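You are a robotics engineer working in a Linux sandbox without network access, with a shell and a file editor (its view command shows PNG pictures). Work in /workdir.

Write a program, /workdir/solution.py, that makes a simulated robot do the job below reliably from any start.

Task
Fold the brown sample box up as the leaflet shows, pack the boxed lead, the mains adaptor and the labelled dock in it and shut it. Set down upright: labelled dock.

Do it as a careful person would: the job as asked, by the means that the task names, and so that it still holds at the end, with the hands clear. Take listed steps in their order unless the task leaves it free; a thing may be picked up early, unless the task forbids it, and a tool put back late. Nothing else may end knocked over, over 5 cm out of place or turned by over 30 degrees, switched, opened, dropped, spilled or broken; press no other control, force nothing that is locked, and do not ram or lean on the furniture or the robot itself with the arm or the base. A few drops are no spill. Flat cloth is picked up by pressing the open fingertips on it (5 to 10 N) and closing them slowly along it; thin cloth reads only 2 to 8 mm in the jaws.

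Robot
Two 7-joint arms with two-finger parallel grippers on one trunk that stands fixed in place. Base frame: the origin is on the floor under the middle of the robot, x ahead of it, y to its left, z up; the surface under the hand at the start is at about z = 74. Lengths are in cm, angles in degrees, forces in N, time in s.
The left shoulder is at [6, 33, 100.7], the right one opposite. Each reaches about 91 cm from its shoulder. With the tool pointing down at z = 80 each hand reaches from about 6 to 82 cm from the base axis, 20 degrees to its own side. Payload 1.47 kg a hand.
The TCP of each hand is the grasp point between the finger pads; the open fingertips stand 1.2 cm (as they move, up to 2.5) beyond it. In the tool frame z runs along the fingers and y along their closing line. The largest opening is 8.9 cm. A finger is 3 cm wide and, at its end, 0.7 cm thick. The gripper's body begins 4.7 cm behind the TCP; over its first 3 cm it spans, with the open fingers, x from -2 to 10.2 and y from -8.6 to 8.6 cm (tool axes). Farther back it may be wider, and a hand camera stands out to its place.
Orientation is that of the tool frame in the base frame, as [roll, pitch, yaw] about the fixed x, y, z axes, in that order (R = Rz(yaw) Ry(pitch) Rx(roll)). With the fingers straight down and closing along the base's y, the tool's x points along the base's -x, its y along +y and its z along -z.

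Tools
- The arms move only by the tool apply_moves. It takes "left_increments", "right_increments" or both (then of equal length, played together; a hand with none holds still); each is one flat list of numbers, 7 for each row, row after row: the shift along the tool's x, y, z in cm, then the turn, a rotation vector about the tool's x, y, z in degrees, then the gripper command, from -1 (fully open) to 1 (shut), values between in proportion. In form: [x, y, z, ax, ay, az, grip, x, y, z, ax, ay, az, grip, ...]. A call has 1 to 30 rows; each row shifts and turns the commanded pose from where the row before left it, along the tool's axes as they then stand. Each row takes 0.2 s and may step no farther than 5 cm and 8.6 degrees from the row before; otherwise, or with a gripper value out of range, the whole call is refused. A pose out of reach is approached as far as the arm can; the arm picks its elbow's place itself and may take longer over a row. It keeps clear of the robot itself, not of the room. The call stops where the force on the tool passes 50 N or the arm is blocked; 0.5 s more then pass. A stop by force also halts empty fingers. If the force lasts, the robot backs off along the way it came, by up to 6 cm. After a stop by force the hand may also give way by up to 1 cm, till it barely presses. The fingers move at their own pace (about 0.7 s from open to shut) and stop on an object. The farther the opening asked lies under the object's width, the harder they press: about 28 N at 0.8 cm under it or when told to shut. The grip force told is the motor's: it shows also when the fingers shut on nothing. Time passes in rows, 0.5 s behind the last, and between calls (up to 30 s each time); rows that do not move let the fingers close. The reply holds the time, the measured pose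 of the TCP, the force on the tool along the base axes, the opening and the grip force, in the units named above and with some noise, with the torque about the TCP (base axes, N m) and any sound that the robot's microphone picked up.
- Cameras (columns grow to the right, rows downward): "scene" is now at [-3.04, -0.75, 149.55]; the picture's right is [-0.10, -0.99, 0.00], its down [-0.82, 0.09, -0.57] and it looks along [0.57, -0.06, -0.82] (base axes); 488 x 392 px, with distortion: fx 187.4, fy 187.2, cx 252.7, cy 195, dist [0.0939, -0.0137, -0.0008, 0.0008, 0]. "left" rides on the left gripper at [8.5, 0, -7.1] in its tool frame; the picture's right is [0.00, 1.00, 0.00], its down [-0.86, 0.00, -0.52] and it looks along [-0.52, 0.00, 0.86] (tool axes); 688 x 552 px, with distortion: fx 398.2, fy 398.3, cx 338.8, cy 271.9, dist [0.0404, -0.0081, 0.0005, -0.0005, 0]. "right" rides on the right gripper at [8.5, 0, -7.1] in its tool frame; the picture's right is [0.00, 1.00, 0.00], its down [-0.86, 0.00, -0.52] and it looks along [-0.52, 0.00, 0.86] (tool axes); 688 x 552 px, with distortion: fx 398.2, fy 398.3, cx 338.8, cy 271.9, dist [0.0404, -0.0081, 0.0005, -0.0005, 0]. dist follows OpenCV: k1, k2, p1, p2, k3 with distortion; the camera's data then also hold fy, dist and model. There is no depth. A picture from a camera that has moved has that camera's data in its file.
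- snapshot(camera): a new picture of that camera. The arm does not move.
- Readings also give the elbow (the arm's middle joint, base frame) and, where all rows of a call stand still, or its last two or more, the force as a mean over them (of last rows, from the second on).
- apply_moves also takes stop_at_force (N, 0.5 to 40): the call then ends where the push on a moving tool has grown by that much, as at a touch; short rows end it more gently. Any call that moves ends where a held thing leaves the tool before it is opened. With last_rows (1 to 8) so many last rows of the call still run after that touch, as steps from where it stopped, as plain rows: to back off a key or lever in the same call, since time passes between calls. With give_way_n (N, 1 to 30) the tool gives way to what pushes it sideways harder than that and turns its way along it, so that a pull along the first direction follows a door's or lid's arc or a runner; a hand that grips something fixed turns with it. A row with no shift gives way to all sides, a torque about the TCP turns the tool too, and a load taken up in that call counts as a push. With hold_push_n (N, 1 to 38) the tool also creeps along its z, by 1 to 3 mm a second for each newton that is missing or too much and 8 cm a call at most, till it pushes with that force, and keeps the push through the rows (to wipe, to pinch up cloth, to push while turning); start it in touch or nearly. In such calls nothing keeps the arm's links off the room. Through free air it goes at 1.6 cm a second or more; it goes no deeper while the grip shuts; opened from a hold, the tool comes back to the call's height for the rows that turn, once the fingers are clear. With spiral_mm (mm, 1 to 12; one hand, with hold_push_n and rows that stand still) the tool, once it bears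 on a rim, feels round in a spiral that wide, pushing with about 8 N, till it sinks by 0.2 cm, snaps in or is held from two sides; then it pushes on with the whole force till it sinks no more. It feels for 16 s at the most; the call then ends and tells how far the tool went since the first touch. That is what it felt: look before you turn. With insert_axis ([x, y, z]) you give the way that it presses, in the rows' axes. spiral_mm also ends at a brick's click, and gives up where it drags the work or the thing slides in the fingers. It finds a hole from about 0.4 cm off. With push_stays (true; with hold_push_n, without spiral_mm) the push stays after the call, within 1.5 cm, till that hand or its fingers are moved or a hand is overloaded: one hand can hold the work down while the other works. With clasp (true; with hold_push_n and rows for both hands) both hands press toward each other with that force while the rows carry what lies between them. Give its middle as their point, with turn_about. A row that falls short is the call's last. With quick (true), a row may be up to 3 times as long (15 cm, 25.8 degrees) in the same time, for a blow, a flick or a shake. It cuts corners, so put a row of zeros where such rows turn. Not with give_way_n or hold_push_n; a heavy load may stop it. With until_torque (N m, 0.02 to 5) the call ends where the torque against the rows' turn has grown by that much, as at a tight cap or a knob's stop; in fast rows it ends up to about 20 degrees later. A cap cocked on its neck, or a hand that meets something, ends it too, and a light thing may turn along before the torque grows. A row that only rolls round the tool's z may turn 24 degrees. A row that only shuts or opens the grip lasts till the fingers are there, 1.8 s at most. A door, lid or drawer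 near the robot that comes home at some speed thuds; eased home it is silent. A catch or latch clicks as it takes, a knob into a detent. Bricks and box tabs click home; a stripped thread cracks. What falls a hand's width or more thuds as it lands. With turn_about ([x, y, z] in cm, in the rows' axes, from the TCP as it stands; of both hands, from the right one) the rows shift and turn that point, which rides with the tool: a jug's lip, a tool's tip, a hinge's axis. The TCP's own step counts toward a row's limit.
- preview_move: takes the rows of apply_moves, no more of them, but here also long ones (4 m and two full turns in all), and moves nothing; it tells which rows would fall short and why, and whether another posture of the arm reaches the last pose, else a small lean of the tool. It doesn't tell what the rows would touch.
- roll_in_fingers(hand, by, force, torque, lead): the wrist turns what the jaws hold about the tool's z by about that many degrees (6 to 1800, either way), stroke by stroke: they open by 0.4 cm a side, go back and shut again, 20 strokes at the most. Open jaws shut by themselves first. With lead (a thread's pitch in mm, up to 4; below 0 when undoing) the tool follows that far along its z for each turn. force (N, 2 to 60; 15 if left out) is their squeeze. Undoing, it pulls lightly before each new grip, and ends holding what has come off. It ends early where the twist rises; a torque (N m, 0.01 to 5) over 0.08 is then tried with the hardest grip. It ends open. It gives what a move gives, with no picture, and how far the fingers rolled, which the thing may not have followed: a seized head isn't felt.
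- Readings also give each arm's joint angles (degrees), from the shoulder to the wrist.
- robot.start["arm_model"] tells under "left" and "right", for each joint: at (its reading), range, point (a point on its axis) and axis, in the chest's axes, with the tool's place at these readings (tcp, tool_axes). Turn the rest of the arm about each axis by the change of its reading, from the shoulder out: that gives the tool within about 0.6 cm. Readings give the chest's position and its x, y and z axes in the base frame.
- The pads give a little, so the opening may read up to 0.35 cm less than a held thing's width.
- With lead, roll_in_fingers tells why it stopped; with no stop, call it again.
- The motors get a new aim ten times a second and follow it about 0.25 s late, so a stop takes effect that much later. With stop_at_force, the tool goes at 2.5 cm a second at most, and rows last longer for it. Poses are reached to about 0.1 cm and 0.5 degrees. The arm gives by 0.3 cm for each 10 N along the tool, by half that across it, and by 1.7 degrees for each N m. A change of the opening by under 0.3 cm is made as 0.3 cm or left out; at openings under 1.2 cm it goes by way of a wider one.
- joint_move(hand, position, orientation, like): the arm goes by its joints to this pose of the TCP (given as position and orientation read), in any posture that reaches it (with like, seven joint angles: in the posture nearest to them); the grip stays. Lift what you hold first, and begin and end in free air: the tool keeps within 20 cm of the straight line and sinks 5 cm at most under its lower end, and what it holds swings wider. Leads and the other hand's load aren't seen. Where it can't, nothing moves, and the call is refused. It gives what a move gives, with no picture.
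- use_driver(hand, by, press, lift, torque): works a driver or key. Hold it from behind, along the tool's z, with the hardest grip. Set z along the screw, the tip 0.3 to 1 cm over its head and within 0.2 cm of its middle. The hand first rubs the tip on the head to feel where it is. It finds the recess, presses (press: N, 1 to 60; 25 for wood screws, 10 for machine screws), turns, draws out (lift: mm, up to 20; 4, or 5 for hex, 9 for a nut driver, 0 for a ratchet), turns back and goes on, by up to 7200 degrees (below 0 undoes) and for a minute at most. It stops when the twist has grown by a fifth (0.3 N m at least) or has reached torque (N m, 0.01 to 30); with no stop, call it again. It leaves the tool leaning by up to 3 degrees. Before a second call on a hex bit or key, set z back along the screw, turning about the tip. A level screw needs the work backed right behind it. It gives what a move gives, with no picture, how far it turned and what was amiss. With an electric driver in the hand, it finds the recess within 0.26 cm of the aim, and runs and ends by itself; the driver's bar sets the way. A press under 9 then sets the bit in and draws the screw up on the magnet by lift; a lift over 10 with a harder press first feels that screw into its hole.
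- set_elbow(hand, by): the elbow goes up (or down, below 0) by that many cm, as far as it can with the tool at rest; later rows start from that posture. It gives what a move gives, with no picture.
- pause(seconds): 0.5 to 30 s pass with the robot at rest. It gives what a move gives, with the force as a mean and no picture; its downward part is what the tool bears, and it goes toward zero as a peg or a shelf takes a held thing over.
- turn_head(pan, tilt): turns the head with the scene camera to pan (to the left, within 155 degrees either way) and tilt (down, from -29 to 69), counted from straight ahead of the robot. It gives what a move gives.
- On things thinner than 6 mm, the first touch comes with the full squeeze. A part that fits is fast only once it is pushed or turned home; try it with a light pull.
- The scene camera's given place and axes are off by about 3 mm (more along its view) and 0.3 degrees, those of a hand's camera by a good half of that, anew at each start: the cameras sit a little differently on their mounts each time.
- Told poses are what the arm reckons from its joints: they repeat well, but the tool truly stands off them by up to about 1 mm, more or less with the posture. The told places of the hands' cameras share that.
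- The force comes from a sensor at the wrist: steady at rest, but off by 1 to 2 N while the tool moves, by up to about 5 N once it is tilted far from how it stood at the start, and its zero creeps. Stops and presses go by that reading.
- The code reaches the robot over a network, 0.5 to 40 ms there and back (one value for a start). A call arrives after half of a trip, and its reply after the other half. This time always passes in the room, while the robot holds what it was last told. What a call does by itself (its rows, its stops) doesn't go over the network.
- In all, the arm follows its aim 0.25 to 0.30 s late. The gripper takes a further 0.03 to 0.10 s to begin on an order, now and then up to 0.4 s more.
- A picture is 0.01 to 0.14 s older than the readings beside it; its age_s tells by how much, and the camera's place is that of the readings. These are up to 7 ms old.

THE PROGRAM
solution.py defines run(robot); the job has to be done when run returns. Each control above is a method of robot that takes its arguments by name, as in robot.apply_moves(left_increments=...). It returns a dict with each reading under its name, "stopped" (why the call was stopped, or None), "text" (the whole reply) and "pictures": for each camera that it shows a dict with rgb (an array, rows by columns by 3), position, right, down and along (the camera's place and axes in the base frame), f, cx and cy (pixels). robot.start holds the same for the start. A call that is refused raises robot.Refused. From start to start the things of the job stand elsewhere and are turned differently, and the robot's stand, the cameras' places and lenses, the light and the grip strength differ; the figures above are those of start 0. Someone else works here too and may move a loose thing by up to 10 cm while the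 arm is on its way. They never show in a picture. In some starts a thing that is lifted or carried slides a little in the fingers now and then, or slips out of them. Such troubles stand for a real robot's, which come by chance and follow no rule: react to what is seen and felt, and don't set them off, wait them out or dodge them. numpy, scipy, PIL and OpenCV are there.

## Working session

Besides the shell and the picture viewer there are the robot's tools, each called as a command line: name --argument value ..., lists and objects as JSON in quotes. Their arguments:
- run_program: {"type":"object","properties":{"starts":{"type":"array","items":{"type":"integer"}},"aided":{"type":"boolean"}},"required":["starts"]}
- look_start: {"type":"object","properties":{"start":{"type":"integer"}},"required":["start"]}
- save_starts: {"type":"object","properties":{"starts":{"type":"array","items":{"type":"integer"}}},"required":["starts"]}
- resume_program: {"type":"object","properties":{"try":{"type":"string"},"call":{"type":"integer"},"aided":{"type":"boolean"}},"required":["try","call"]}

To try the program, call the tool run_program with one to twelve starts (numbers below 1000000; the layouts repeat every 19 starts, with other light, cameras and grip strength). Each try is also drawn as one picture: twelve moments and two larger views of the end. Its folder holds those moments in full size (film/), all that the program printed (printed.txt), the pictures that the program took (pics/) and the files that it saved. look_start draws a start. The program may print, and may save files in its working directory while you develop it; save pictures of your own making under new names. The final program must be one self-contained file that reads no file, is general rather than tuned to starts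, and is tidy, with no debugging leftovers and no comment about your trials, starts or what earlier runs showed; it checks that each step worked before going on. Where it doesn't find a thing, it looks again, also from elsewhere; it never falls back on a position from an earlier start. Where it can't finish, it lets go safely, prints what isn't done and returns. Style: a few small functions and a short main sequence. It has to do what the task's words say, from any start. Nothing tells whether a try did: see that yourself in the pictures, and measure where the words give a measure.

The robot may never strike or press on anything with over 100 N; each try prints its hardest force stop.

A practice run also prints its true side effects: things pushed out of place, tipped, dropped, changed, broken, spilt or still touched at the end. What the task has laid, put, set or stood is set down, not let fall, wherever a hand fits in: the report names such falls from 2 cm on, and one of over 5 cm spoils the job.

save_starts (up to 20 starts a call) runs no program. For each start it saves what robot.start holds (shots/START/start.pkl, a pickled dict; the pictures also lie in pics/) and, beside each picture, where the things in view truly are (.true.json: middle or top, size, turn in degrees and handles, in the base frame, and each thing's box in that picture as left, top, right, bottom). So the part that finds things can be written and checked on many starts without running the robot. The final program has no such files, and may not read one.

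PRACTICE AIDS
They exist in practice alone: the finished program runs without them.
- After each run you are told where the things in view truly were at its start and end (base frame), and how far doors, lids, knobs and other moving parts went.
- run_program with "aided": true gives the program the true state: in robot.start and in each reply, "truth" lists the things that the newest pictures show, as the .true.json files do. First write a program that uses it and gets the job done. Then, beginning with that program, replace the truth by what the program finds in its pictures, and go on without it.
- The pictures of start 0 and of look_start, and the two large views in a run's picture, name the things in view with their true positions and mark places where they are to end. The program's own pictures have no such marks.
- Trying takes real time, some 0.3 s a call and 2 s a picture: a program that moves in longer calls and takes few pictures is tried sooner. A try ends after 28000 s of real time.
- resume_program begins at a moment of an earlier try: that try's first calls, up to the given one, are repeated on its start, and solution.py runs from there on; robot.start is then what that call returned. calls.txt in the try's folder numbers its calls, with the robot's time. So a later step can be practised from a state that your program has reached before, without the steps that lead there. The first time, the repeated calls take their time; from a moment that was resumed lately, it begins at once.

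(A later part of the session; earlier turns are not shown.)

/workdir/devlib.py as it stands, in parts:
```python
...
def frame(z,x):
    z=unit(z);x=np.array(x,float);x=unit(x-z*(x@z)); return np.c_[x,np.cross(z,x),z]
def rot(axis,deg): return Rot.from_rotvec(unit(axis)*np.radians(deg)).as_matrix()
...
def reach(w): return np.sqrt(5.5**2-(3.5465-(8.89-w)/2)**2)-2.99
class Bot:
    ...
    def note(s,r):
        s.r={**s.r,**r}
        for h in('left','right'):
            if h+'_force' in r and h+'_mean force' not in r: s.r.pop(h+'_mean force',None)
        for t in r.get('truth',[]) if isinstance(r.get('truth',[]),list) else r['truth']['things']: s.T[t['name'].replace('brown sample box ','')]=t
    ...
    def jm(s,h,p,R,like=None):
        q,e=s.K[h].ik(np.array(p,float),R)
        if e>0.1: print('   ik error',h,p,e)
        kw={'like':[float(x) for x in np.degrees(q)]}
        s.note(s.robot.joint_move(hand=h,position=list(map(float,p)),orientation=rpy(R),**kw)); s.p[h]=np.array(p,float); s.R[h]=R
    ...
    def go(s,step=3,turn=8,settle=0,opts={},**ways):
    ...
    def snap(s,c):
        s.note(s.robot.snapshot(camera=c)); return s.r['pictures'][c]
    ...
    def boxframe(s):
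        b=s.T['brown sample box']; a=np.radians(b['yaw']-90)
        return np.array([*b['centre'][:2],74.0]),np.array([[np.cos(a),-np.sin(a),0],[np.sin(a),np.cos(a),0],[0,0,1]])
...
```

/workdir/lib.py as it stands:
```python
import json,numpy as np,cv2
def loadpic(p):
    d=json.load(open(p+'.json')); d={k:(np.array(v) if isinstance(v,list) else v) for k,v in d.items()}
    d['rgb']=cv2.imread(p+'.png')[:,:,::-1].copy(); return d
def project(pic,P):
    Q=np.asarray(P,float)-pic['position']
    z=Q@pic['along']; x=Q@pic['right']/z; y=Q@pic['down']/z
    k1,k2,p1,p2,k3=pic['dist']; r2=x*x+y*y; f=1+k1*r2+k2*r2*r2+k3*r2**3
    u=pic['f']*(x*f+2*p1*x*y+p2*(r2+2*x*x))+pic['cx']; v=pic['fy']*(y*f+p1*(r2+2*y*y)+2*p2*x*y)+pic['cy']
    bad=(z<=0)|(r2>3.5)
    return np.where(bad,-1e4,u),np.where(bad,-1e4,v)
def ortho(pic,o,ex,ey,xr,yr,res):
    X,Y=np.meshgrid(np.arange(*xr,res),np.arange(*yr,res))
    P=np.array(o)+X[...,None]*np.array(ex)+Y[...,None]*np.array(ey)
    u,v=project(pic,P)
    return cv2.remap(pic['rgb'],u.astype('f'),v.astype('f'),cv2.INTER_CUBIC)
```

View /workdir/pics/b.png

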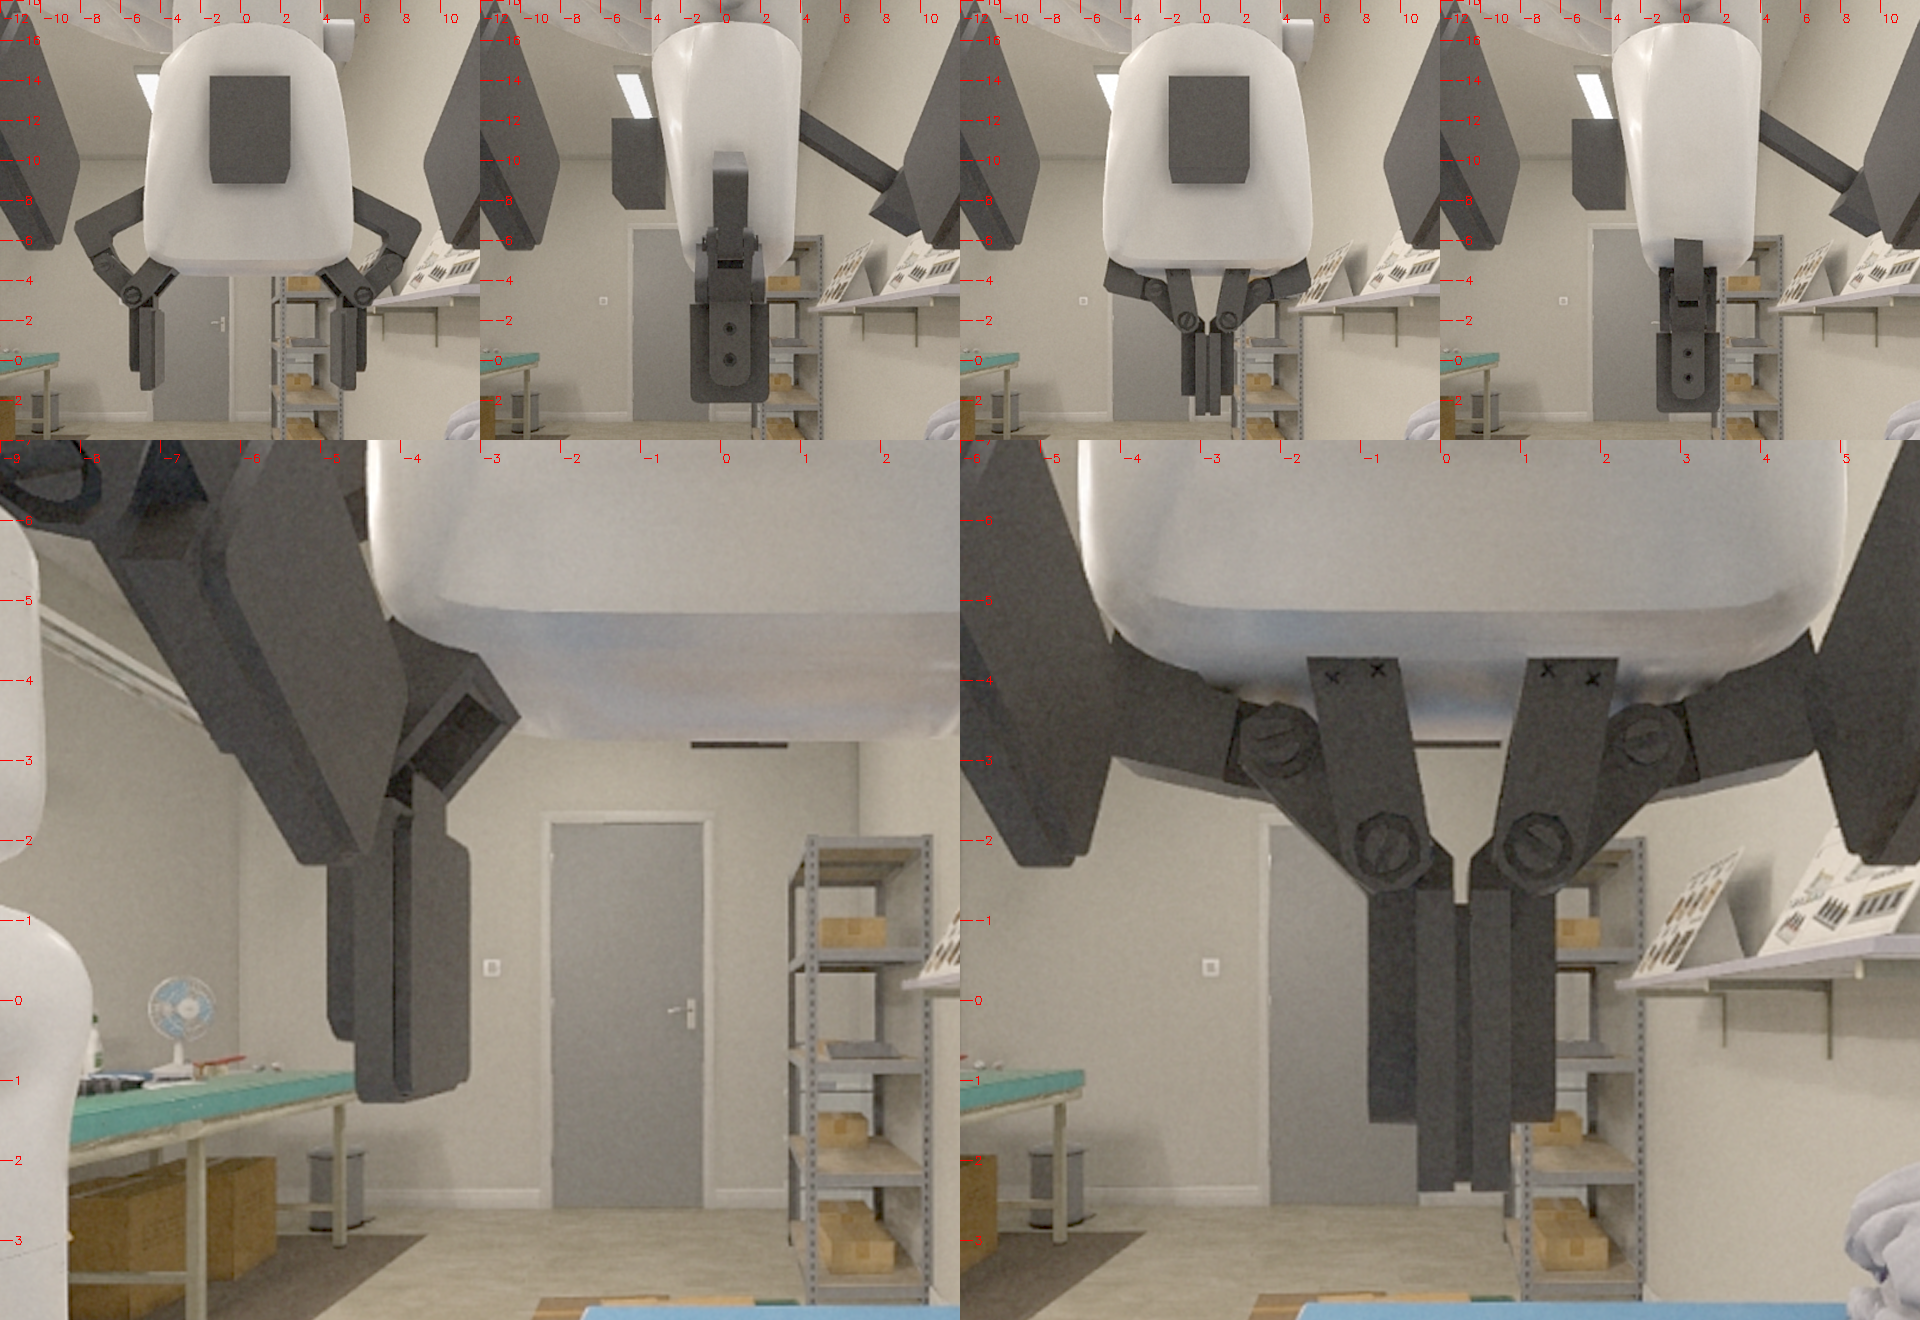

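```bash
cd /workdir
cat > exp.py <<'E'
def run(robot):
    b=Bot(robot); o,B=b.boxframe()
    U,V,Z=B.T
    P=lambda u,v,z:o+B@np.array([u,v,z],float)
    for name,tilt,w,y in [('back',0,0,-0.6),('back',3,0,-0.6),('back',-3,0,-0.6),('pad',-3,8.89,4.445),('back',10,0,-0.6)]:
        o,B=b.boxframe()
        R=rot(U,tilt)@frame(-Z,U)
        off=R@np.array([0,np.sign(R[:,1]@V)*y,reach(w)])
        def show(tag):
            q=B.T@(np.array(b.r['left_position'])+off-o)
            print('  ',tag,q[1:],'F',(B.T@np.array(b.r.get('left_mean force',b.r['left_force'])))[1:],'rs',b.T['right side']['now'])
        print(name,tilt)
        b.go(left=[(b.p['left']+3*Z,b.R['left'],b.w['left']),(P(4,18.3,4)-off,R,w),(P(4,18.3,0.6)-off,R,w)],settle=3)
        b.go(left=[(P(4,18.3,-1)-off,R,w)],step=0.1,opts={'stop_at_force':2})
        z=(b.p['left']+off-o)[2]-0.1
        for v in [17.7,17.5,17.3,17.1,16.9]:
            b.go(left=[(P(4,v,z)-off,R,w)],settle=3,step=0.2); show(v)
        for a in [5,10,20]:
            t=np.radians(a)
            b.go(left=[(P(4,11.15+5.75*np.cos(t),z+5.75*np.sin(t))-off,R,w)],step=0.2,settle=3); show(a)
        b.go(left=[(b.p['left']+2*V,R,w)],settle=3); show('off')
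E
cat devlib.py kin.py exp.py > solution.py
```

```text
(no output)
```

resume_program --try "004_start4" --call 13 --aided true

```text
start 4: the program ran to its end; ended at 123 s after 55 calls; force stops 0; side effects: sample box is still touched; picture: runs/007_start4/film.png
truly, at the start (base frame, cm): brown sample box middle [47.7, 21.6, 74.1], turned -176.0 degrees; boxed lead middle [46.5, -40.1, 75.4], turned -144.0 degrees; brown sample box inside top [47.7, 21.4, 74.3], turned -176.0 degrees; mains adaptor middle [41.9, -33.3, 75.7], turned -149.0 degrees; labelled dock middle [37.1, -26.3, 76.8], turned -142.0 degrees; brown sample box lid middle [49.3, -1.5, 74.1], turned to 0.0 degrees (shut 90.0, open 0.0); yellow tray middle [41.9, -33.3, 74.6], turned -146.0 degrees; brown sample box back wall middle [48.5, 9.8, 74.1], turned to -0.0 degrees (shut 90.0, open 0.0); brown sample box right lid wing middle [36.2, -2.8, 74.1], turned to 0.0 degrees (shut 90.0, open 0.0); brown sample box right back ear middle [34.2, 9.4, 74.1], turned to 0.0 degrees (shut 90.0, open 0.0); brown sample box lid flap middle [50.1, -12.3, 74.1], turned to -0.0 degrees (shut 90.0, open 0.0); brown sample box left lid wing middle [62.5, -0.9, 74.1], turned to 0.0 degrees (shut 90.0, open 0.0); brown sample box left back ear middle [62.8, 11.4, 74.1], turned to 0.0 degrees (shut 90.0, open 0.0); brown sample box right side middle [33.4, 20.6, 74.1], turned to 0.0 degrees (shut 90.0, open 0.0); polishing cloth middle [74.4, -42.8, 76.2], its own corners [[74.2, -40.5, 74.3], [64.8, -43.6, 74.1], [76.6, -39.5, 79.1], [85.9, -44.0, 74.1]], 19% lying open; box leaflet middle [77.3, 12.2, 87.3], turned -90.0 degrees
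truly, at the end (base frame, cm): brown sample box middle [48.7, 22.2, 74.1], turned -178.0 degrees; brown sample box inside top [48.7, 22.1, 74.3], turned -178.0 degrees; mains adaptor middle [41.9, -33.3, 75.7], turned -149.0 degrees; labelled dock middle [37.1, -26.3, 76.8], turned -142.0 degrees; brown sample box back wall middle [49.0, 10.4, 74.1], turned to 0.0 degrees (shut 90.0, open 0.0); brown sample box right side middle [34.3, 21.8, 74.2], turned to 0.1 degrees (shut 90.0, open 0.0); brown sample box right front ear middle [34.0, 33.1, 74.2], turned to 0.0 degrees (shut 90.0, open 0.0); brown sample box left side middle [63.0, 22.7, 74.2], turned to 0.0 degrees (shut 90.0, open 0.0); brown sample box right back ear middle [34.7, 10.5, 74.2], turned to 0.0 degrees (shut 90.0, open 0.0); brown sample box lid middle [49.4, -0.9, 74.1], turned to -0.0 degrees (shut 90.0, open 0.0); brown sample box front wall middle [48.3, 34.1, 74.1], turned to -0.0 degrees (shut 90.0, open 0.0); brown sample box left lid wing middle [62.5, -0.8, 74.2], turned to 0.0 degrees (shut 90.0, open 0.0); brown sample box left front ear middle [62.6, 34.0, 74.2], turned to 0.0 degrees (shut 90.0, open 0.0); brown sample box wall top middle [48.2, 37.6, 74.1], turned to 0.0 degrees (shut 90.0, open 0.0); brown sample box right lid wing middle [36.2, -1.7, 74.2], turned to 0.0 degrees (shut 90.0, open 0.0); brown sample box inner wall middle [48.1, 41.0, 74.2], turned to -0.0 degrees (shut 90.0, open 0.0)
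truly, parts that move: brown sample box lid turns from 90 (shut) to 0 (open) degrees: 0 at the start, 0 to 0 on the way, -0 at the end; brown sample box back wall turns from 90 (shut) to 0 (open) degrees: -0 at the start, -0 to -0 on the way, 0 at the end; brown sample box right lid wing turns from 90 (shut) to 0 (open) degrees: 0 at the start, 0 to 0 on the way, 0 at the end; brown sample box right back ear turns from 90 (shut) to 0 (open) degrees: 0 at the start, 0 to 0 on the way, 0 at the end; brown sample box lid flap turns from 90 (shut) to 0 (open) degrees: -0 at the start, -0 to -0 on the way, -0 at the end; brown sample box left lid wing turns from 90 (shut) to 0 (open) degrees: 0 at the start, 0 to 0 on the way, 0 at the end; brown sample box left back ear turns from 90 (shut) to 0 (open) degrees: 0 at the start, 0 to 0 on the way, 0 at the end; brown sample box right side turns from 90 (shut) to 0 (open) degrees: 0 at the start, 0 to 6.6 on the way, 0.1 at the end
] F [6.4  6.98] rs -0.0
   16.9 [17.25  0.01] F [8.8  8.51] rs -0.0
   5 [17.18  0.25] F [3.8  0.01] rs 2.1
   10 [17.1  0.7] F [ 3.96 -1.25] rs 6.1
   20 [16.57  1.88] F [-0.03  0.59] rs 0.0
   off [18.56  1.88] F [0.16 0.7 ] rs 0.0
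back 3
   stopped: stopped in row 8 (left hand): the force on the tool changed by as much as was asked; the commanded pose now lies on the row's line, as far along as the tool got
   17.7 [17.72  0.02] F [2.39 4.38] rs 0.0
   17.5 [17.41 -0.  ] F [1.91 4.02] rs 0.0
   17.3 [17.37 -0.  ] F [4.58 5.71] rs 0.0
   17.1 [17.33 -0.  ] F [7.02 6.51] rs -0.0
   16.9 [17.28 -0.  ] F [10.04  9.28] rs -0.0
   5 [17.17  0.25] F [ 4.71 -0.15] rs 2.1
   10 [17.13  0.69] F [ 3.99 -0.99] rs 6.2
   20 [16.56  1.81] F [0.  0.3] rs 0.0
   off [18.53  1.84] F [0.02 0.82] rs 0.0
back -3
   stopped: stopped in row 7 (left hand): the force on the tool changed by as much as was asked; the commanded pose now lies on the row's line, as far along as the tool got
   17.7 [17.68  0.07] F [0.7  3.09] rs 0.0
   17.5 [17.65  0.07] F [3.97 5.65] rs 0.0
   17.3 [17.37  0.07] F [2.77 4.81] rs -0.0
   17.1 [17.34  0.07] F [5.98 7.13] rs -0.0
   16.9 [17.07  0.28] F [ 8.12 10.07] rs -0.0
   5 [16.86  0.46] F [0.53 0.2 ] rs 0.0
   10 [16.78  0.98] F [ 0.23 -0.11] rs 0.0
   20 [16.54  1.94] F [0.5  0.19] rs 0.0
   off [18.5   1.96] F [0.4  0.28] rs 0.0
pad -3
   stopped: stopped in row 8 (left hand): the force on the tool changed by as much as was asked; the commanded pose now lies on the row's line, as far along as the tool got
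   17.7 [17.73 -0.02] F [2.77 3.76] rs 0.0
   17.5 [17.46 -0.  ] F [2.76 4.32] rs 0.0
   17.3 [17.41 -0.01] F [4.07 5.37] rs 0.0
   17.1 [17.39 -0.02] F [6.01 4.04] rs 0.0
   16.9 [17.31 -0.06] F [10.14  7.27] rs -0.0
   5 [17.2   0.29] F [ 5.95 -0.38] rs 2.5
   10 [17.15  0.73] F [ 4.84 -1.27] rs 6.6
   20 [16.54  1.87] F [0.28 0.25] rs 0.1
   off [18.49  1.92] F [ 0.2  -0.06] rs 0.1
back 10
   stopped: stopped in row 8 (left hand): the force on the tool changed by as much as was asked; the commanded pose now lies on the row's line, as far along as the tool got
   17.7 [17.71 -0.03] F [2.58 4.33] rs 0.1
   17.5 [17.55 -0.01] F [3.6  4.99] rs 0.0
   17.3 [17.47 -0.02] F [6.69 6.31] rs 0.0
   17.1 [17.43 -0.02] F [9.14 7.57] rs 0.0
   16.9 [17.38 -0.02] F [12.45  9.65] rs 0.0
   5 [17.25  0.1 ] F [ 6.8  -0.27] rs 1.2
   10 [17.18  0.65] F [ 6.49 -0.94] rs 6.2
   20 [16.54  1.89] F [0.79 0.2 ] rs 0.1
   off [18.55  1.89] F [0.32 0.05] rs 0.1
```

```bash
cd /workdir
cat > exp.py <<'E'
def run(robot):
    b=Bot(robot); o,B=b.boxframe()
    U,V,Z=B.T
    P=lambda u,v,z:o+B@np.array([u,v,z],float)
    RH=frame(-Z+0.4*U,-U); w=6
    b.jm('left',P(10,17,25),frame(-Z,U))
    b.jm('right',P(-8,0,20),RH)
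    off=RH@np.array([-1.6,0,reach(w)])
    b.go(right=[(P(-2,0,6)-off,RH,w),(P(-2,0,1)-off,RH,w)],settle=2)
    b.go(right=[(P(-2,0,-1)-off,RH,w)],step=0.15,opts={'stop_at_force':3}); print(B.T@(b.p['right']+off-o))
    b.go(right=[(b.p['right']-1.2*Z,RH,w)],settle=3); b.show('hold','right')
    R=frame(-Z,U); w=0
    off=R@np.array([0,-np.sign(R[:,1]@V)*0.6,reach(w)])
    def show(tag):
        q=B.T@(np.array(b.r['left_position'])+off-o)
        print('  ',tag,q[1:],'F',(B.T@np.array(b.r.get('left_mean force',b.r['left_force'])))[1:],'rs',b.T['right side']['now'],(B.T@(b.T['brown sample box']['centre']-o))[1:])
    b.go(left=[(P(0,18.3,4)-off,R,w),(P(0,18.3,0.6)-off,R,w)],settle=3)
    b.go(left=[(P(0,18.3,-1)-off,R,w)],step=0.1,opts={'stop_at_force':2}); show('table')
    z=(b.p['left']+off-o)[2]-0.1
    r=5.2
    b.go(left=[(P(0,11.15+r,z)-off,R,w)],settle=3,step=0.2); show('push')
    for a in [4,8,12,16,20,25,30,40,50,60]:
        t=np.radians(a)
        b.go(left=[(P(0,11.15+r*np.cos(t),z+r*np.sin(t))-off,R,w)],step=0.2,settle=3); show(a)
    b.snap('scene')
E
cat devlib.py kin.py exp.py > solution.py
```

```text
(no output)
```

run_program --starts '[4]' --aided true

```text
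start 4: the program ran to its end; ended at 41 s after 19 calls; force stops 0; side effects: sample box is still touched; picture: runs/008_start4/film.png
truly, at the start (base frame, cm): brown sample box middle [47.7, 21.6, 74.1], turned -176.0 degrees; boxed lead middle [46.5, -40.1, 75.4], turned -144.0 degrees; brown sample box inside top [47.7, 21.4, 74.3], turned -176.0 degrees; mains adaptor middle [41.9, -33.3, 75.7], turned -149.0 degrees; labelled dock middle [37.1, -26.3, 76.8], turned -142.0 degrees; brown sample box lid middle [49.3, -1.5, 74.1], turned to 0.0 degrees (shut 90.0, open 0.0); yellow tray middle [41.9, -33.3, 74.6], turned -146.0 degrees; brown sample box back wall middle [48.5, 9.8, 74.1], turned to -0.0 degrees (shut 90.0, open 0.0); brown sample box right lid wing middle [36.2, -2.8, 74.1], turned to 0.0 degrees (shut 90.0, open 0.0); brown sample box right back ear middle [34.2, 9.4, 74.1], turned to 0.0 degrees (shut 90.0, open 0.0); brown sample box lid flap middle [50.1, -12.3, 74.1], turned to -0.0 degrees (shut 90.0, open 0.0); brown sample box left lid wing middle [62.5, -0.9, 74.1], turned to 0.0 degrees (shut 90.0, open 0.0); brown sample box left back ear middle [62.8, 11.4, 74.1], turned to 0.0 degrees (shut 90.0, open 0.0); brown sample box right side middle [33.4, 20.6, 74.1], turned to 0.0 degrees (shut 90.0, open 0.0); polishing cloth middle [74.4, -42.8, 76.2], its own corners [[74.2, -40.5, 74.3], [64.8, -43.6, 74.1], [76.6, -39.5, 79.1], [85.9, -44.0, 74.1]], 19% lying open; box leaflet middle [77.3, 12.2, 87.3], turned -90.0 degrees
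truly, at the end (base frame, cm): brown sample box middle [48.9, 21.6, 74.1], turned -177.0 degrees; brown sample box inside top [48.9, 21.5, 74.3], turned -177.0 degrees; mains adaptor middle [41.9, -33.3, 75.7], turned -149.0 degrees; labelled dock middle [37.1, -26.3, 76.8], turned -142.0 degrees; brown sample box right side middle [34.6, 20.9, 74.2], turned to 0.8 degrees (shut 90.0, open 0.0); brown sample box back wall middle [49.5, 9.8, 74.1], turned to 0.0 degrees (shut 90.0, open 0.0); brown sample box right back ear middle [35.2, 9.6, 74.2], turned to 0.0 degrees (shut 90.0, open 0.0); brown sample box right front ear middle [34.0, 32.1, 74.2], turned to 0.0 degrees (shut 90.0, open 0.0); brown sample box left side middle [63.2, 22.4, 74.2], turned to 0.0 degrees (shut 90.0, open 0.0); brown sample box front wall middle [48.3, 33.5, 74.1], turned to -0.0 degrees (shut 90.0, open 0.0); brown sample box left back ear middle [63.8, 11.1, 74.2], turned to 0.0 degrees (shut 90.0, open 0.0); brown sample box lid middle [50.1, -1.5, 74.1], turned to -0.0 degrees (shut 90.0, open 0.0); brown sample box wall top middle [48.1, 36.9, 74.1], turned to 0.0 degrees (shut 90.0, open 0.0); brown sample box left front ear middle [62.6, 33.6, 74.2], turned to 0.0 degrees (shut 90.0, open 0.0); brown sample box right lid wing middle [37.0, -2.5, 74.2], turned to 0.0 degrees (shut 90.0, open 0.0); brown sample box inner wall middle [47.9, 40.4, 74.2], turned to 0.0 degrees (shut 90.0, open 0.0)
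truly, parts that move: brown sample box lid turns from 90 (shut) to 0 (open) degrees: 0 at the start, 0 to 0 on the way, -0 at the end; brown sample box back wall turns from 90 (shut) to 0 (open) degrees: -0 at the start, -0 to -0 on the way, 0 at the end; brown sample box right lid wing turns from 90 (shut) to 0 (open) degrees: 0 at the start, 0 to 0 on the way, 0 at the end; brown sample box right back ear turns from 90 (shut) to 0 (open) degrees: 0 at the start, 0 to 0 on the way, 0 at the end; brown sample box lid flap turns from 90 (shut) to 0 (open) degrees: -0 at the start, -0 to -0 on the way, -0 at the end; brown sample box left lid wing turns from 90 (shut) to 0 (open) degrees: 0 at the start, 0 to 0 on the way, 0 at the end; brown sample box left back ear turns from 90 (shut) to 0 (open) degrees: 0 at the start, 0 to 0 on the way, 0 at the end; brown sample box right side turns from 90 (shut) to 0 (open) degrees: 0 at the start, 0 to 1.4 on the way, 0.8 at the end
   stopped: stopped in row 3 (right hand): the force on the tool changed by as much as was asked; the commanded pose now lies on the row's line, as far along as the tool got
[-1.95 -0.11  1.52]
hold r p=[48.16 17.42 76.8 ] err=[0.06 0.02 1.13] F=[-3.19 -5.18 17.37] w=6.15 bw=0 ls=0 rs=0 lbe=0 rbe=0 fw=-0 l=-0 wt=-0 lfe=0 rfe=0 iw=-0 [([47.8, 21.7, 74.1], -176.0, 0)]
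   stopped: stopped in row 8 (left hand): the force on the tool changed by as much as was asked; the commanded pose now lies on the row's line, as far along as the tool got
   table [18.32  0.03] F [-0.03  0.5 ] rs 0.0 [-0.11  0.1 ]
   push [16.43  0.  ] F [6.71 6.51] rs 0.1 [-1.   0.1]
   4 [16.27  0.2 ] F [ 1.92 -0.3 ] rs 1.4 [-1.2  0.1]
   8 [16.17  0.66] F [-0.13  0.28] rs 0.8 [-1.2  0.1]
   12 [16.08  0.94] F [0.04 0.09] rs 0.8 [-1.2  0.1]
   16 [16.01  1.3 ] F [0.09 0.13] rs 0.8 [-1.2  0.1]
   20 [15.92  1.69] F [-0.27  0.15] rs 0.8 [-1.2  0.1]
   25 [15.74  2.09] F [-0.07  0.08] rs 0.8 [-1.2  0.1]
   30 [15.51  2.49] F [0.24 0.15] rs 0.8 [-1.2  0.1]
   40 [15.02  3.25] F [-0.07  0.06] rs 0.8 [-1.2  0.1]
   50 [14.38  3.9 ] F [0.39 0.09] rs 0.8 [-1.2  0.1]
   60 [13.65  4.39] F [0.04 0.57] rs 0.8 [-1.2  0.1]
```

```bash
cd /workdir; cat > exp.py <<'E'
def run(robot):
    b=Bot(robot); o,B=b.boxframe()
    U,V,Z=B.T
    P=lambda u,v,z:o+B@np.array([u,v,z],float)
    RH=frame(-Z+0.25*U,-U); w=0
    b.jm('left',P(10,17,25),frame(-Z,U))
    b.jm('right',P(-8,0,20),RH)
    offh=RH@np.array([1.6,0,reach(w)])
    b.go(right=[(P(0,0,6)-offh,RH,w),(P(0,0,1)-offh,RH,w)],settle=2)
    b.go(right=[(P(0,0,-1)-offh,RH,w)],step=0.15,opts={'stop_at_force':3})
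    b.go(right=[(b.p['right']-1.5*Z,RH,w)],settle=3)
    for kind in ['back','pad']:
        o,B=b.boxframe(); U,V,Z=B.T
        R=frame(-Z,U) if kind=='back' else rot(U,-4)@frame(-Z,U); w=0 if kind=='back' else 8.89
        off=R@np.array([0,np.sign(R[:,1]@V)*(-0.6 if kind=='back' else 4.445),reach(w)])
        def show(tag):
            q=B.T@(np.array(b.r['left_position'])+off-o)
            print(' ',tag,q[1:],'F',(B.T@np.array(b.r.get('left_mean force',b.r['left_force'])))[1:],'rs',b.T['right side']['now'],(B.T@(b.T['brown sample box']['centre']-o))[1:],'H',B.T@(b.r['right_position']+offh-o),B.T@np.array(b.r['right_force']).round(0))
        b.go(left=[(b.p['left']+3*Z+2*V,b.R['left'],b.w['left']),(P(0,18.3,4)-off,R,w),(P(0,18.3,0.6)-off,R,w)],settle=3)
        b.go(left=[(P(0,18.3,-1)-off,R,w)],step=0.1,opts={'stop_at_force':2}); show('table')
        z=(b.p['left']+off-o)[2]-0.05
        r=5.5
        b.go(left=[(P(0,11.15+r,z)-off,R,w)],settle=2,step=0.3); show('push')
        for a in [5,10,15,20,30,45]:
            t=np.radians(a)
            b.go(left=[(P(0,11.15+r*np.cos(t),z+r*np.sin(t))-off,R,w)],step=0.3,settle=1); show(a)
        if b.T['right side']['now']>20: break
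E
cat devlib.py kin.py exp.py > solution.py
```

```text
(no output)
```

run_program --starts '[4]' --aided true

```text
start 4: the program ran to its end; ended at 45 s after 23 calls; force stops 0; side effects: none; picture: runs/009_start4/film.png
truly, at the start (base frame, cm): brown sample box middle [47.7, 21.6, 74.1], turned -176.0 degrees; boxed lead middle [46.5, -40.1, 75.4], turned -144.0 degrees; brown sample box inside top [47.7, 21.4, 74.3], turned -176.0 degrees; mains adaptor middle [41.9, -33.3, 75.7], turned -149.0 degrees; labelled dock middle [37.1, -26.3, 76.8], turned -142.0 degrees; brown sample box lid middle [49.3, -1.5, 74.1], turned to 0.0 degrees (shut 90.0, open 0.0); yellow tray middle [41.9, -33.3, 74.6], turned -146.0 degrees; brown sample box back wall middle [48.5, 9.8, 74.1], turned to -0.0 degrees (shut 90.0, open 0.0); brown sample box right lid wing middle [36.2, -2.8, 74.1], turned to 0.0 degrees (shut 90.0, open 0.0); brown sample box right back ear middle [34.2, 9.4, 74.1], turned to 0.0 degrees (shut 90.0, open 0.0); brown sample box lid flap middle [50.1, -12.3, 74.1], turned to -0.0 degrees (shut 90.0, open 0.0); brown sample box left lid wing middle [62.5, -0.9, 74.1], turned to 0.0 degrees (shut 90.0, open 0.0); brown sample box left back ear middle [62.8, 11.4, 74.1], turned to 0.0 degrees (shut 90.0, open 0.0); brown sample box right side middle [33.4, 20.6, 74.1], turned to 0.0 degrees (shut 90.0, open 0.0); polishing cloth middle [74.4, -42.8, 76.2], its own corners [[74.2, -40.5, 74.3], [64.8, -43.6, 74.1], [76.6, -39.5, 79.1], [85.9, -44.0, 74.1]], 19% lying open; box leaflet middle [77.3, 12.2, 87.3], turned -90.0 degrees
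truly, at the end (base frame, cm): brown sample box middle [48.8, 21.8, 74.2], turned -177.0 degrees; brown sample box inside top [48.8, 21.6, 74.3], turned -177.0 degrees; labelled dock middle [37.1, -26.3, 76.8], turned -142.0 degrees; brown sample box right side middle [34.5, 21.0, 74.2], turned to -0.0 degrees (shut 90.0, open 0.0); brown sample box front wall middle [48.1, 33.6, 74.2], turned to -0.0 degrees (shut 90.0, open 0.0); brown sample box right front ear middle [33.9, 32.2, 74.2], turned to 0.0 degrees (shut 90.0, open 0.0); brown sample box right back ear middle [35.2, 9.7, 74.2], turned to 0.0 degrees (shut 90.0, open 0.0); brown sample box back wall middle [49.5, 10.0, 74.2], turned to -0.0 degrees (shut 90.0, open 0.0); brown sample box left side middle [63.1, 22.6, 74.2], turned to 0.0 degrees (shut 90.0, open 0.0); brown sample box wall top middle [47.9, 37.1, 74.2], turned to 0.0 degrees (shut 90.0, open 0.0); brown sample box left front ear middle [62.5, 33.9, 74.2], turned to 0.0 degrees (shut 90.0, open 0.0); brown sample box inner wall middle [47.7, 40.5, 74.2], turned to -0.0 degrees (shut 90.0, open 0.0); brown sample box left back ear middle [63.7, 11.4, 74.2], turned to 0.0 degrees (shut 90.0, open 0.0); brown sample box right lid wing middle [37.0, -2.4, 74.2], turned to 0.0 degrees (shut 90.0, open 0.0); brown sample box lid middle [50.1, -1.3, 74.2], turned to 0.0 degrees (shut 90.0, open 0.0); brown sample box left lid wing middle [63.3, -0.9, 74.2], turned to 0.0 degrees (shut 90.0, open 0.0)
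truly, parts that move: brown sample box lid turns from 90 (shut) to 0 (open) degrees: 0 at the start, 0 to 0 on the way, 0 at the end; brown sample box back wall turns from 90 (shut) to 0 (open) degrees: -0 at the start, -0 to -0 on the way, -0 at the end; brown sample box right lid wing turns from 90 (shut) to 0 (open) degrees: 0 at the start, 0 to 0 on the way, 0 at the end; brown sample box right back ear turns from 90 (shut) to 0 (open) degrees: 0 at the start, 0 to 0 on the way, 0 at the end; brown sample box lid flap turns from 90 (shut) to 0 (open) degrees: -0 at the start, -0 to -0 on the way, -0 at the end; brown sample box left lid wing turns from 90 (shut) to 0 (open) degrees: 0 at the start, 0 to 0 on the way, 0 at the end; brown sample box left back ear turns from 90 (shut) to 0 (open) degrees: 0 at the start, 0 to 0 on the way, 0 at the end; brown sample box right side turns from 90 (shut) to 0 (open) degrees: 0 at the start, 0 to 0 on the way, -0 at the end
   stopped: stopped in row 7 (right hand): the force on the tool changed by as much as was asked; the commanded pose now lies on the row's line, as far along as the tool got
   stopped: stopped in row 8 (left hand): the force on the tool changed by as much as was asked; the commanded pose now lies on the row's line, as far along as the tool got
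  table [18.31  0.02] F [0.19 0.2 ] rs 0.0 [-0.1  0.1] H [ 0.01 -0.08  0.35] [0. 0. 1.]
  push [16.72 -0.01] F [2.9  4.18] rs 0.0 [-0.7  0.1] H [ 0.   -0.1   0.35] [-0.07 -1.    1.  ]
  5 [16.65  0.4 ] F [-0.01  0.3 ] rs 0.0 [-0.8  0.1] H [ 0.01 -0.09  0.35] [0. 0. 1.]
  10 [16.57  0.89] F [0.09 0.5 ] rs 0.0 [-0.8  0.1] H [ 0.01 -0.09  0.35] [0. 0. 1.]
  15 [16.45  1.31] F [0.06 0.1 ] rs 0.0 [-0.8  0.1] H [ 0.01 -0.09  0.35] [0. 0. 1.]
  20 [16.29  1.84] F [-0.11  0.2 ] rs 0.0 [-0.8  0.1] H [ 0.01 -0.09  0.35] [0. 0. 1.]
  30 [15.88  2.74] F [-0.02 -0.1 ] rs 0.0 [-0.8  0.1] H [ 0.01 -0.09  0.35] [0. 0. 1.]
  45 [15.12  3.85] F [-0.11  0.2 ] rs 0.0 [-0.8  0.1] H [ 0.01 -0.09  0.35] [0. 0. 1.]
   stopped: stopped in row 7 (left hand): the force on the tool changed by as much as was asked; the commanded pose now lies on the row's line, as far along as the tool got
  table [18.32  0.05] F [-0.42  0.8 ] rs 0.0 [0.  0.1] H [0.07 0.72 0.35] [0. 0. 0.]
  push [17.36  0.07] F [17.25 11.24] rs -0.0 [0.  0.2] H [-0.22  0.04  0.39] [  2.23 -11.18  -1.  ]
  5 [17.24  0.33] F [11.3 -0.5] rs -0.0 [-0.2  0.2] H [-0.15  0.    0.64] [  3.22 -11.25   0.  ]
  10 [17.26  0.66] F [10.7 -2.4] rs -0.0 [-0.2  0.2] H [-0.1  -0.02  0.84] [  3.22 -11.25   3.  ]
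  15 [17.26  1.  ] F [10.67 -5.2 ] rs -0.0 [-0.2  0.2] H [-0.07 -0.04  1.1 ] [  3.22 -11.25   6.  ]
  20 [17.22  1.3 ] F [11.2 -6.8] rs -0.0 [-0.2  0.2] H [-0.03 -0.12  1.28] [  3.22 -11.25   7.  ]
  30 [16.99  1.99] F [14.51 -9.4 ] rs -0.0 [-0.2  0.2] H [-0.1  -0.34  1.57] [  3.01 -14.24  10.  ]
  45 [16.51  2.78] F [ 19.82 -12.9 ] rs -0.0 [-0.2  0.2] H [-0.18 -0.76  2.01] [  3.66 -19.3   14.  ]
```

```bash
cd /workdir
python3 - <<'E'
s=open('/workdir/exp.py').read()
s=s.replace("b.go(right=[(b.p['right']-1.5*Z,RH,w)],settle=3)","b.go(right=[(b.p['right'],RH,w)],settle=5,opts={'hold_push_n':25,'push_stays':True,'insert_axis':[float(x) for x in RH.T@-Z]})")
s=s.replace("['back','pad']","['back']").replace("[5,10,15,20,30,45]","[4,8,12,16,20,25,30,40,50,60]")
open('/workdir/exp.py','w').write(s)
E
cat devlib.py kin.py exp.py > solution.py
```

```text
(no output)
```

run_program --starts '[4]' --aided true

```text
start 4: the program ran to its end; ended at 37 s after 18 calls; force stops 0; side effects: sample box is still touched; picture: runs/010_start4/film.png
truly, at the start (base frame, cm): brown sample box middle [47.7, 21.6, 74.1], turned -176.0 degrees; boxed lead middle [46.5, -40.1, 75.4], turned -144.0 degrees; brown sample box inside top [47.7, 21.4, 74.3], turned -176.0 degrees; mains adaptor middle [41.9, -33.3, 75.7], turned -149.0 degrees; labelled dock middle [37.1, -26.3, 76.8], turned -142.0 degrees; brown sample box lid middle [49.3, -1.5, 74.1], turned to 0.0 degrees (shut 90.0, open 0.0); yellow tray middle [41.9, -33.3, 74.6], turned -146.0 degrees; brown sample box back wall middle [48.5, 9.8, 74.1], turned to -0.0 degrees (shut 90.0, open 0.0); brown sample box right lid wing middle [36.2, -2.8, 74.1], turned to 0.0 degrees (shut 90.0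, open 0.0); brown sample box right back ear middle [34.2, 9.4, 74.1], turned to 0.0 degrees (shut 90.0, open 0.0); brown sample box lid flap middle [50.1, -12.3, 74.1], turned to -0.0 degrees (shut 90.0, open 0.0); brown sample box left lid wing middle [62.5, -0.9, 74.1], turned to 0.0 degrees (shut 90.0, open 0.0); brown sample box left back ear middle [62.8, 11.4, 74.1], turned to 0.0 degrees (shut 90.0, open 0.0); brown sample box right side middle [33.4, 20.6, 74.1], turned to 0.0 degrees (shut 90.0, open 0.0); polishing cloth middle [74.4, -42.8, 76.2], its own corners [[74.2, -40.5, 74.3], [64.8, -43.6, 74.1], [76.6, -39.5, 79.1], [85.9, -44.0, 74.1]], 19% lying open; box leaflet middle [77.3, 12.2, 87.3], turned -90.0 degrees
truly, at the end (base frame, cm): brown sample box middle [48.2, 21.9, 74.1], turned -176.0 degrees; brown sample box inside top [48.2, 21.8, 74.3], turned -176.0 degrees; labelled dock middle [37.1, -26.3, 76.8], turned -142.0 degrees; brown sample box right side middle [33.9, 21.0, 74.2], turned to 0.1 degrees (shut 90.0, open 0.0); brown sample box front wall middle [47.4, 33.7, 74.2], turned to 0.0 degrees (shut 90.0, open 0.0); brown sample box back wall middle [49.0, 10.1, 74.1], turned to 0.0 degrees (shut 90.0, open 0.0); brown sample box right back ear middle [34.7, 9.7, 74.2], turned to 0.0 degrees (shut 90.0, open 0.0); brown sample box right front ear middle [33.2, 32.2, 74.2], turned to 0.0 degrees (shut 90.0, open 0.0); brown sample box left side middle [62.5, 22.9, 74.2], turned to 0.0 degrees (shut 90.0, open 0.0); brown sample box wall top middle [47.2, 37.2, 74.2], turned to -0.0 degrees (shut 90.0, open 0.0); brown sample box left front ear middle [61.7, 34.1, 74.2], turned to 0.0 degrees (shut 90.0, open 0.0); brown sample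 box inner wall middle [47.0, 40.6, 74.2], turned to -0.0 degrees (shut 90.0, open 0.0); brown sample box left back ear middle [63.2, 11.7, 74.2], turned to 0.0 degrees (shut 90.0, open 0.0); brown sample box lid middle [49.8, -1.1, 74.1], turned to -0.0 degrees (shut 90.0, open 0.0); brown sample box right lid wing middle [36.7, -2.4, 74.2], turned to 0.0 degrees (shut 90.0, open 0.0); brown sample box left lid wing middle [62.9, -0.6, 74.2], turned to 0.0 degrees (shut 90.0, open 0.0)
truly, parts that move: brown sample box lid turns from 90 (shut) to 0 (open) degrees: 0 at the start, 0 to 0 on the way, -0 at the end; brown sample box back wall turns from 90 (shut) to 0 (open) degrees: -0 at the start, -0 to -0 on the way, 0 at the end; brown sample box right lid wing turns from 90 (shut) to 0 (open) degrees: 0 at the start, 0 to 0 on the way, 0 at the end; brown sample box right back ear turns from 90 (shut) to 0 (open) degrees: 0 at the start, 0 to 0 on the way, 0 at the end; brown sample box lid flap turns from 90 (shut) to 0 (open) degrees: -0 at the start, -0 to -0 on the way, -0 at the end; brown sample box left lid wing turns from 90 (shut) to 0 (open) degrees: 0 at the start, 0 to 0 on the way, 0 at the end; brown sample box left back ear turns from 90 (shut) to 0 (open) degrees: 0 at the start, 0 to 0 on the way, 0 at the end; brown sample box right side turns from 90 (shut) to 0 (open) degrees: 0 at the start, 0 to 10.5 on the way, 0.1 at the end
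   stopped: stopped in row 7 (right hand): the force on the tool changed by as much as was asked; the commanded pose now lies on the row's line, as far along as the tool got
   stopped: stopped in row 8 (left hand): the force on the tool changed by as much as was asked; the commanded pose now lies on the row's line, as far along as the tool got
  table [18.18  0.04] F [-0.32  0.4 ] rs 0.0 [-0.11  0.1 ] H [ 0.1  -0.11  0.25] [-7.56  6.54 26.  ]
  push [17.1  -0.01] F [10.63  8.44] rs 0.0 [-0.31  0.1 ] H [ 0.18 -0.3   0.31] [-4.78  3.34 24.  ]
  4 [17.    0.18] F [ 5.96 -0.1 ] rs 1.5 [-0.41  0.1 ] H [ 0.2  -0.35  0.31] [-4.85  2.34 23.  ]
  8 [16.96  0.52] F [ 6.81 -0.8 ] rs 4.5 [-0.41  0.1 ] H [ 0.2  -0.36  0.29] [-4.85  2.34 23.  ]
  12 [16.85  0.84] F [ 5.53 -1.3 ] rs 7.3 [-0.41  0.1 ] H [ 0.2  -0.39  0.29] [-3.85  2.27 24.  ]
  16 [16.81  1.18] F [ 6.55 -1.3 ] rs 10.5 [-0.41  0.1 ] H [ 0.2  -0.39  0.29] [-3.85  2.27 24.  ]
  20 [16.29  1.83] F [ 0.46 -0.3 ] rs 0.1 [-0.41  0.1 ] H [ 0.21 -0.4   0.29] [-4.85  2.34 24.  ]
  25 [16.12  2.31] F [-0.13  0.3 ] rs 0.1 [-0.41  0.1 ] H [ 0.21 -0.4   0.29] [-3.85  2.27 24.  ]
  30 [15.87  2.67] F [-0.25  0.5 ] rs 0.1 [-0.41  0.1 ] H [ 0.21 -0.4   0.29] [-4.85  2.34 24.  ]
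  40 [15.37  3.53] F [0.29 0.  ] rs 0.1 [-0.41  0.1 ] H [ 0.21 -0.4   0.29] [-3.85  2.27 24.  ]
  50 [14.65  4.19] F [-0.01  0.2 ] rs 0.1 [-0.41  0.1 ] H [ 0.21 -0.4   0.29] [-3.85  2.27 24.  ]
  60 [13.87  4.78] F [0.09 0.2 ] rs 0.1 [-0.41  0.1 ] H [ 0.21 -0.4   0.29] [-3.85  2.27 24.  ]
```

```bash
cd /workdir; cat runs/010_start4/calls.txt | tr '\n' ';'; cat > exp.py <<'E'
def run(robot):
    b=Bot(robot); o,B=b.boxframe()
    U,V,Z=B.T
    P=lambda u,v,z:o+B@np.array([u,v,z],float)
    R=frame(-Z,U); w=0
    off=R@np.array([0,-np.sign(R[:,1]@V)*0.6,reach(w)])
    def show(tag):
        q=B.T@(np.array(b.r['left_position'])+off-o)
        F=B.T@np.array(b.r.get('left_mean force',b.r['left_force'])); a=b.T['right side']['now']; t=np.radians(a)
        print(' ',tag,q[1:],'F',F[1:],'f,c',np.array([F[1]*np.sin(t)-(F[2]-.4)*np.cos(t),F[1]*np.cos(t)+(F[2]-.4)*np.sin(t)]),'rs',a,(B.T@(b.T['brown sample box']['centre']-o))[1:])
    z=(b.p['left']+off-o)[2]-0.05
    r=4.4
    b.go(left=[(P(0,11.15+r,z)-off,R,w)],settle=2,step=0.3); show('push')
    for a in [10,20,30,40,50,60]:
        t=np.radians(a)
        b.go(left=[(P(0,11.15+r*np.cos(t),z+r*np.sin(t))-off,R,w)],step=0.3,settle=1); show(a)
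    b.go(left=[(P(0,19,5)-off,R,w)],step=1,settle=3); show('off')
    b.note(robot.pause(seconds=10)); show('later')
E
cat devlib.py kin.py exp.py > solution.py
```

```text
1 5.5 s joint_move;2 8.9 s joint_move;3 11.2 s apply_moves;4 13.2 s apply_moves;5 15.0 s apply_moves;6 19.4 s apply_moves;7 21.4 s apply_moves;8 23.6 s apply_moves;9 24.8 s apply_moves;10 25.9 s apply_moves;11 27.1 s apply_moves;12 28.3 s apply_moves;13 29.4 s apply_moves;14 30.6 s apply_moves;15 31.8 s apply_moves;16 33.4 s apply_moves;17 35.0 s apply_moves;18 36.5 s apply_moves;
```

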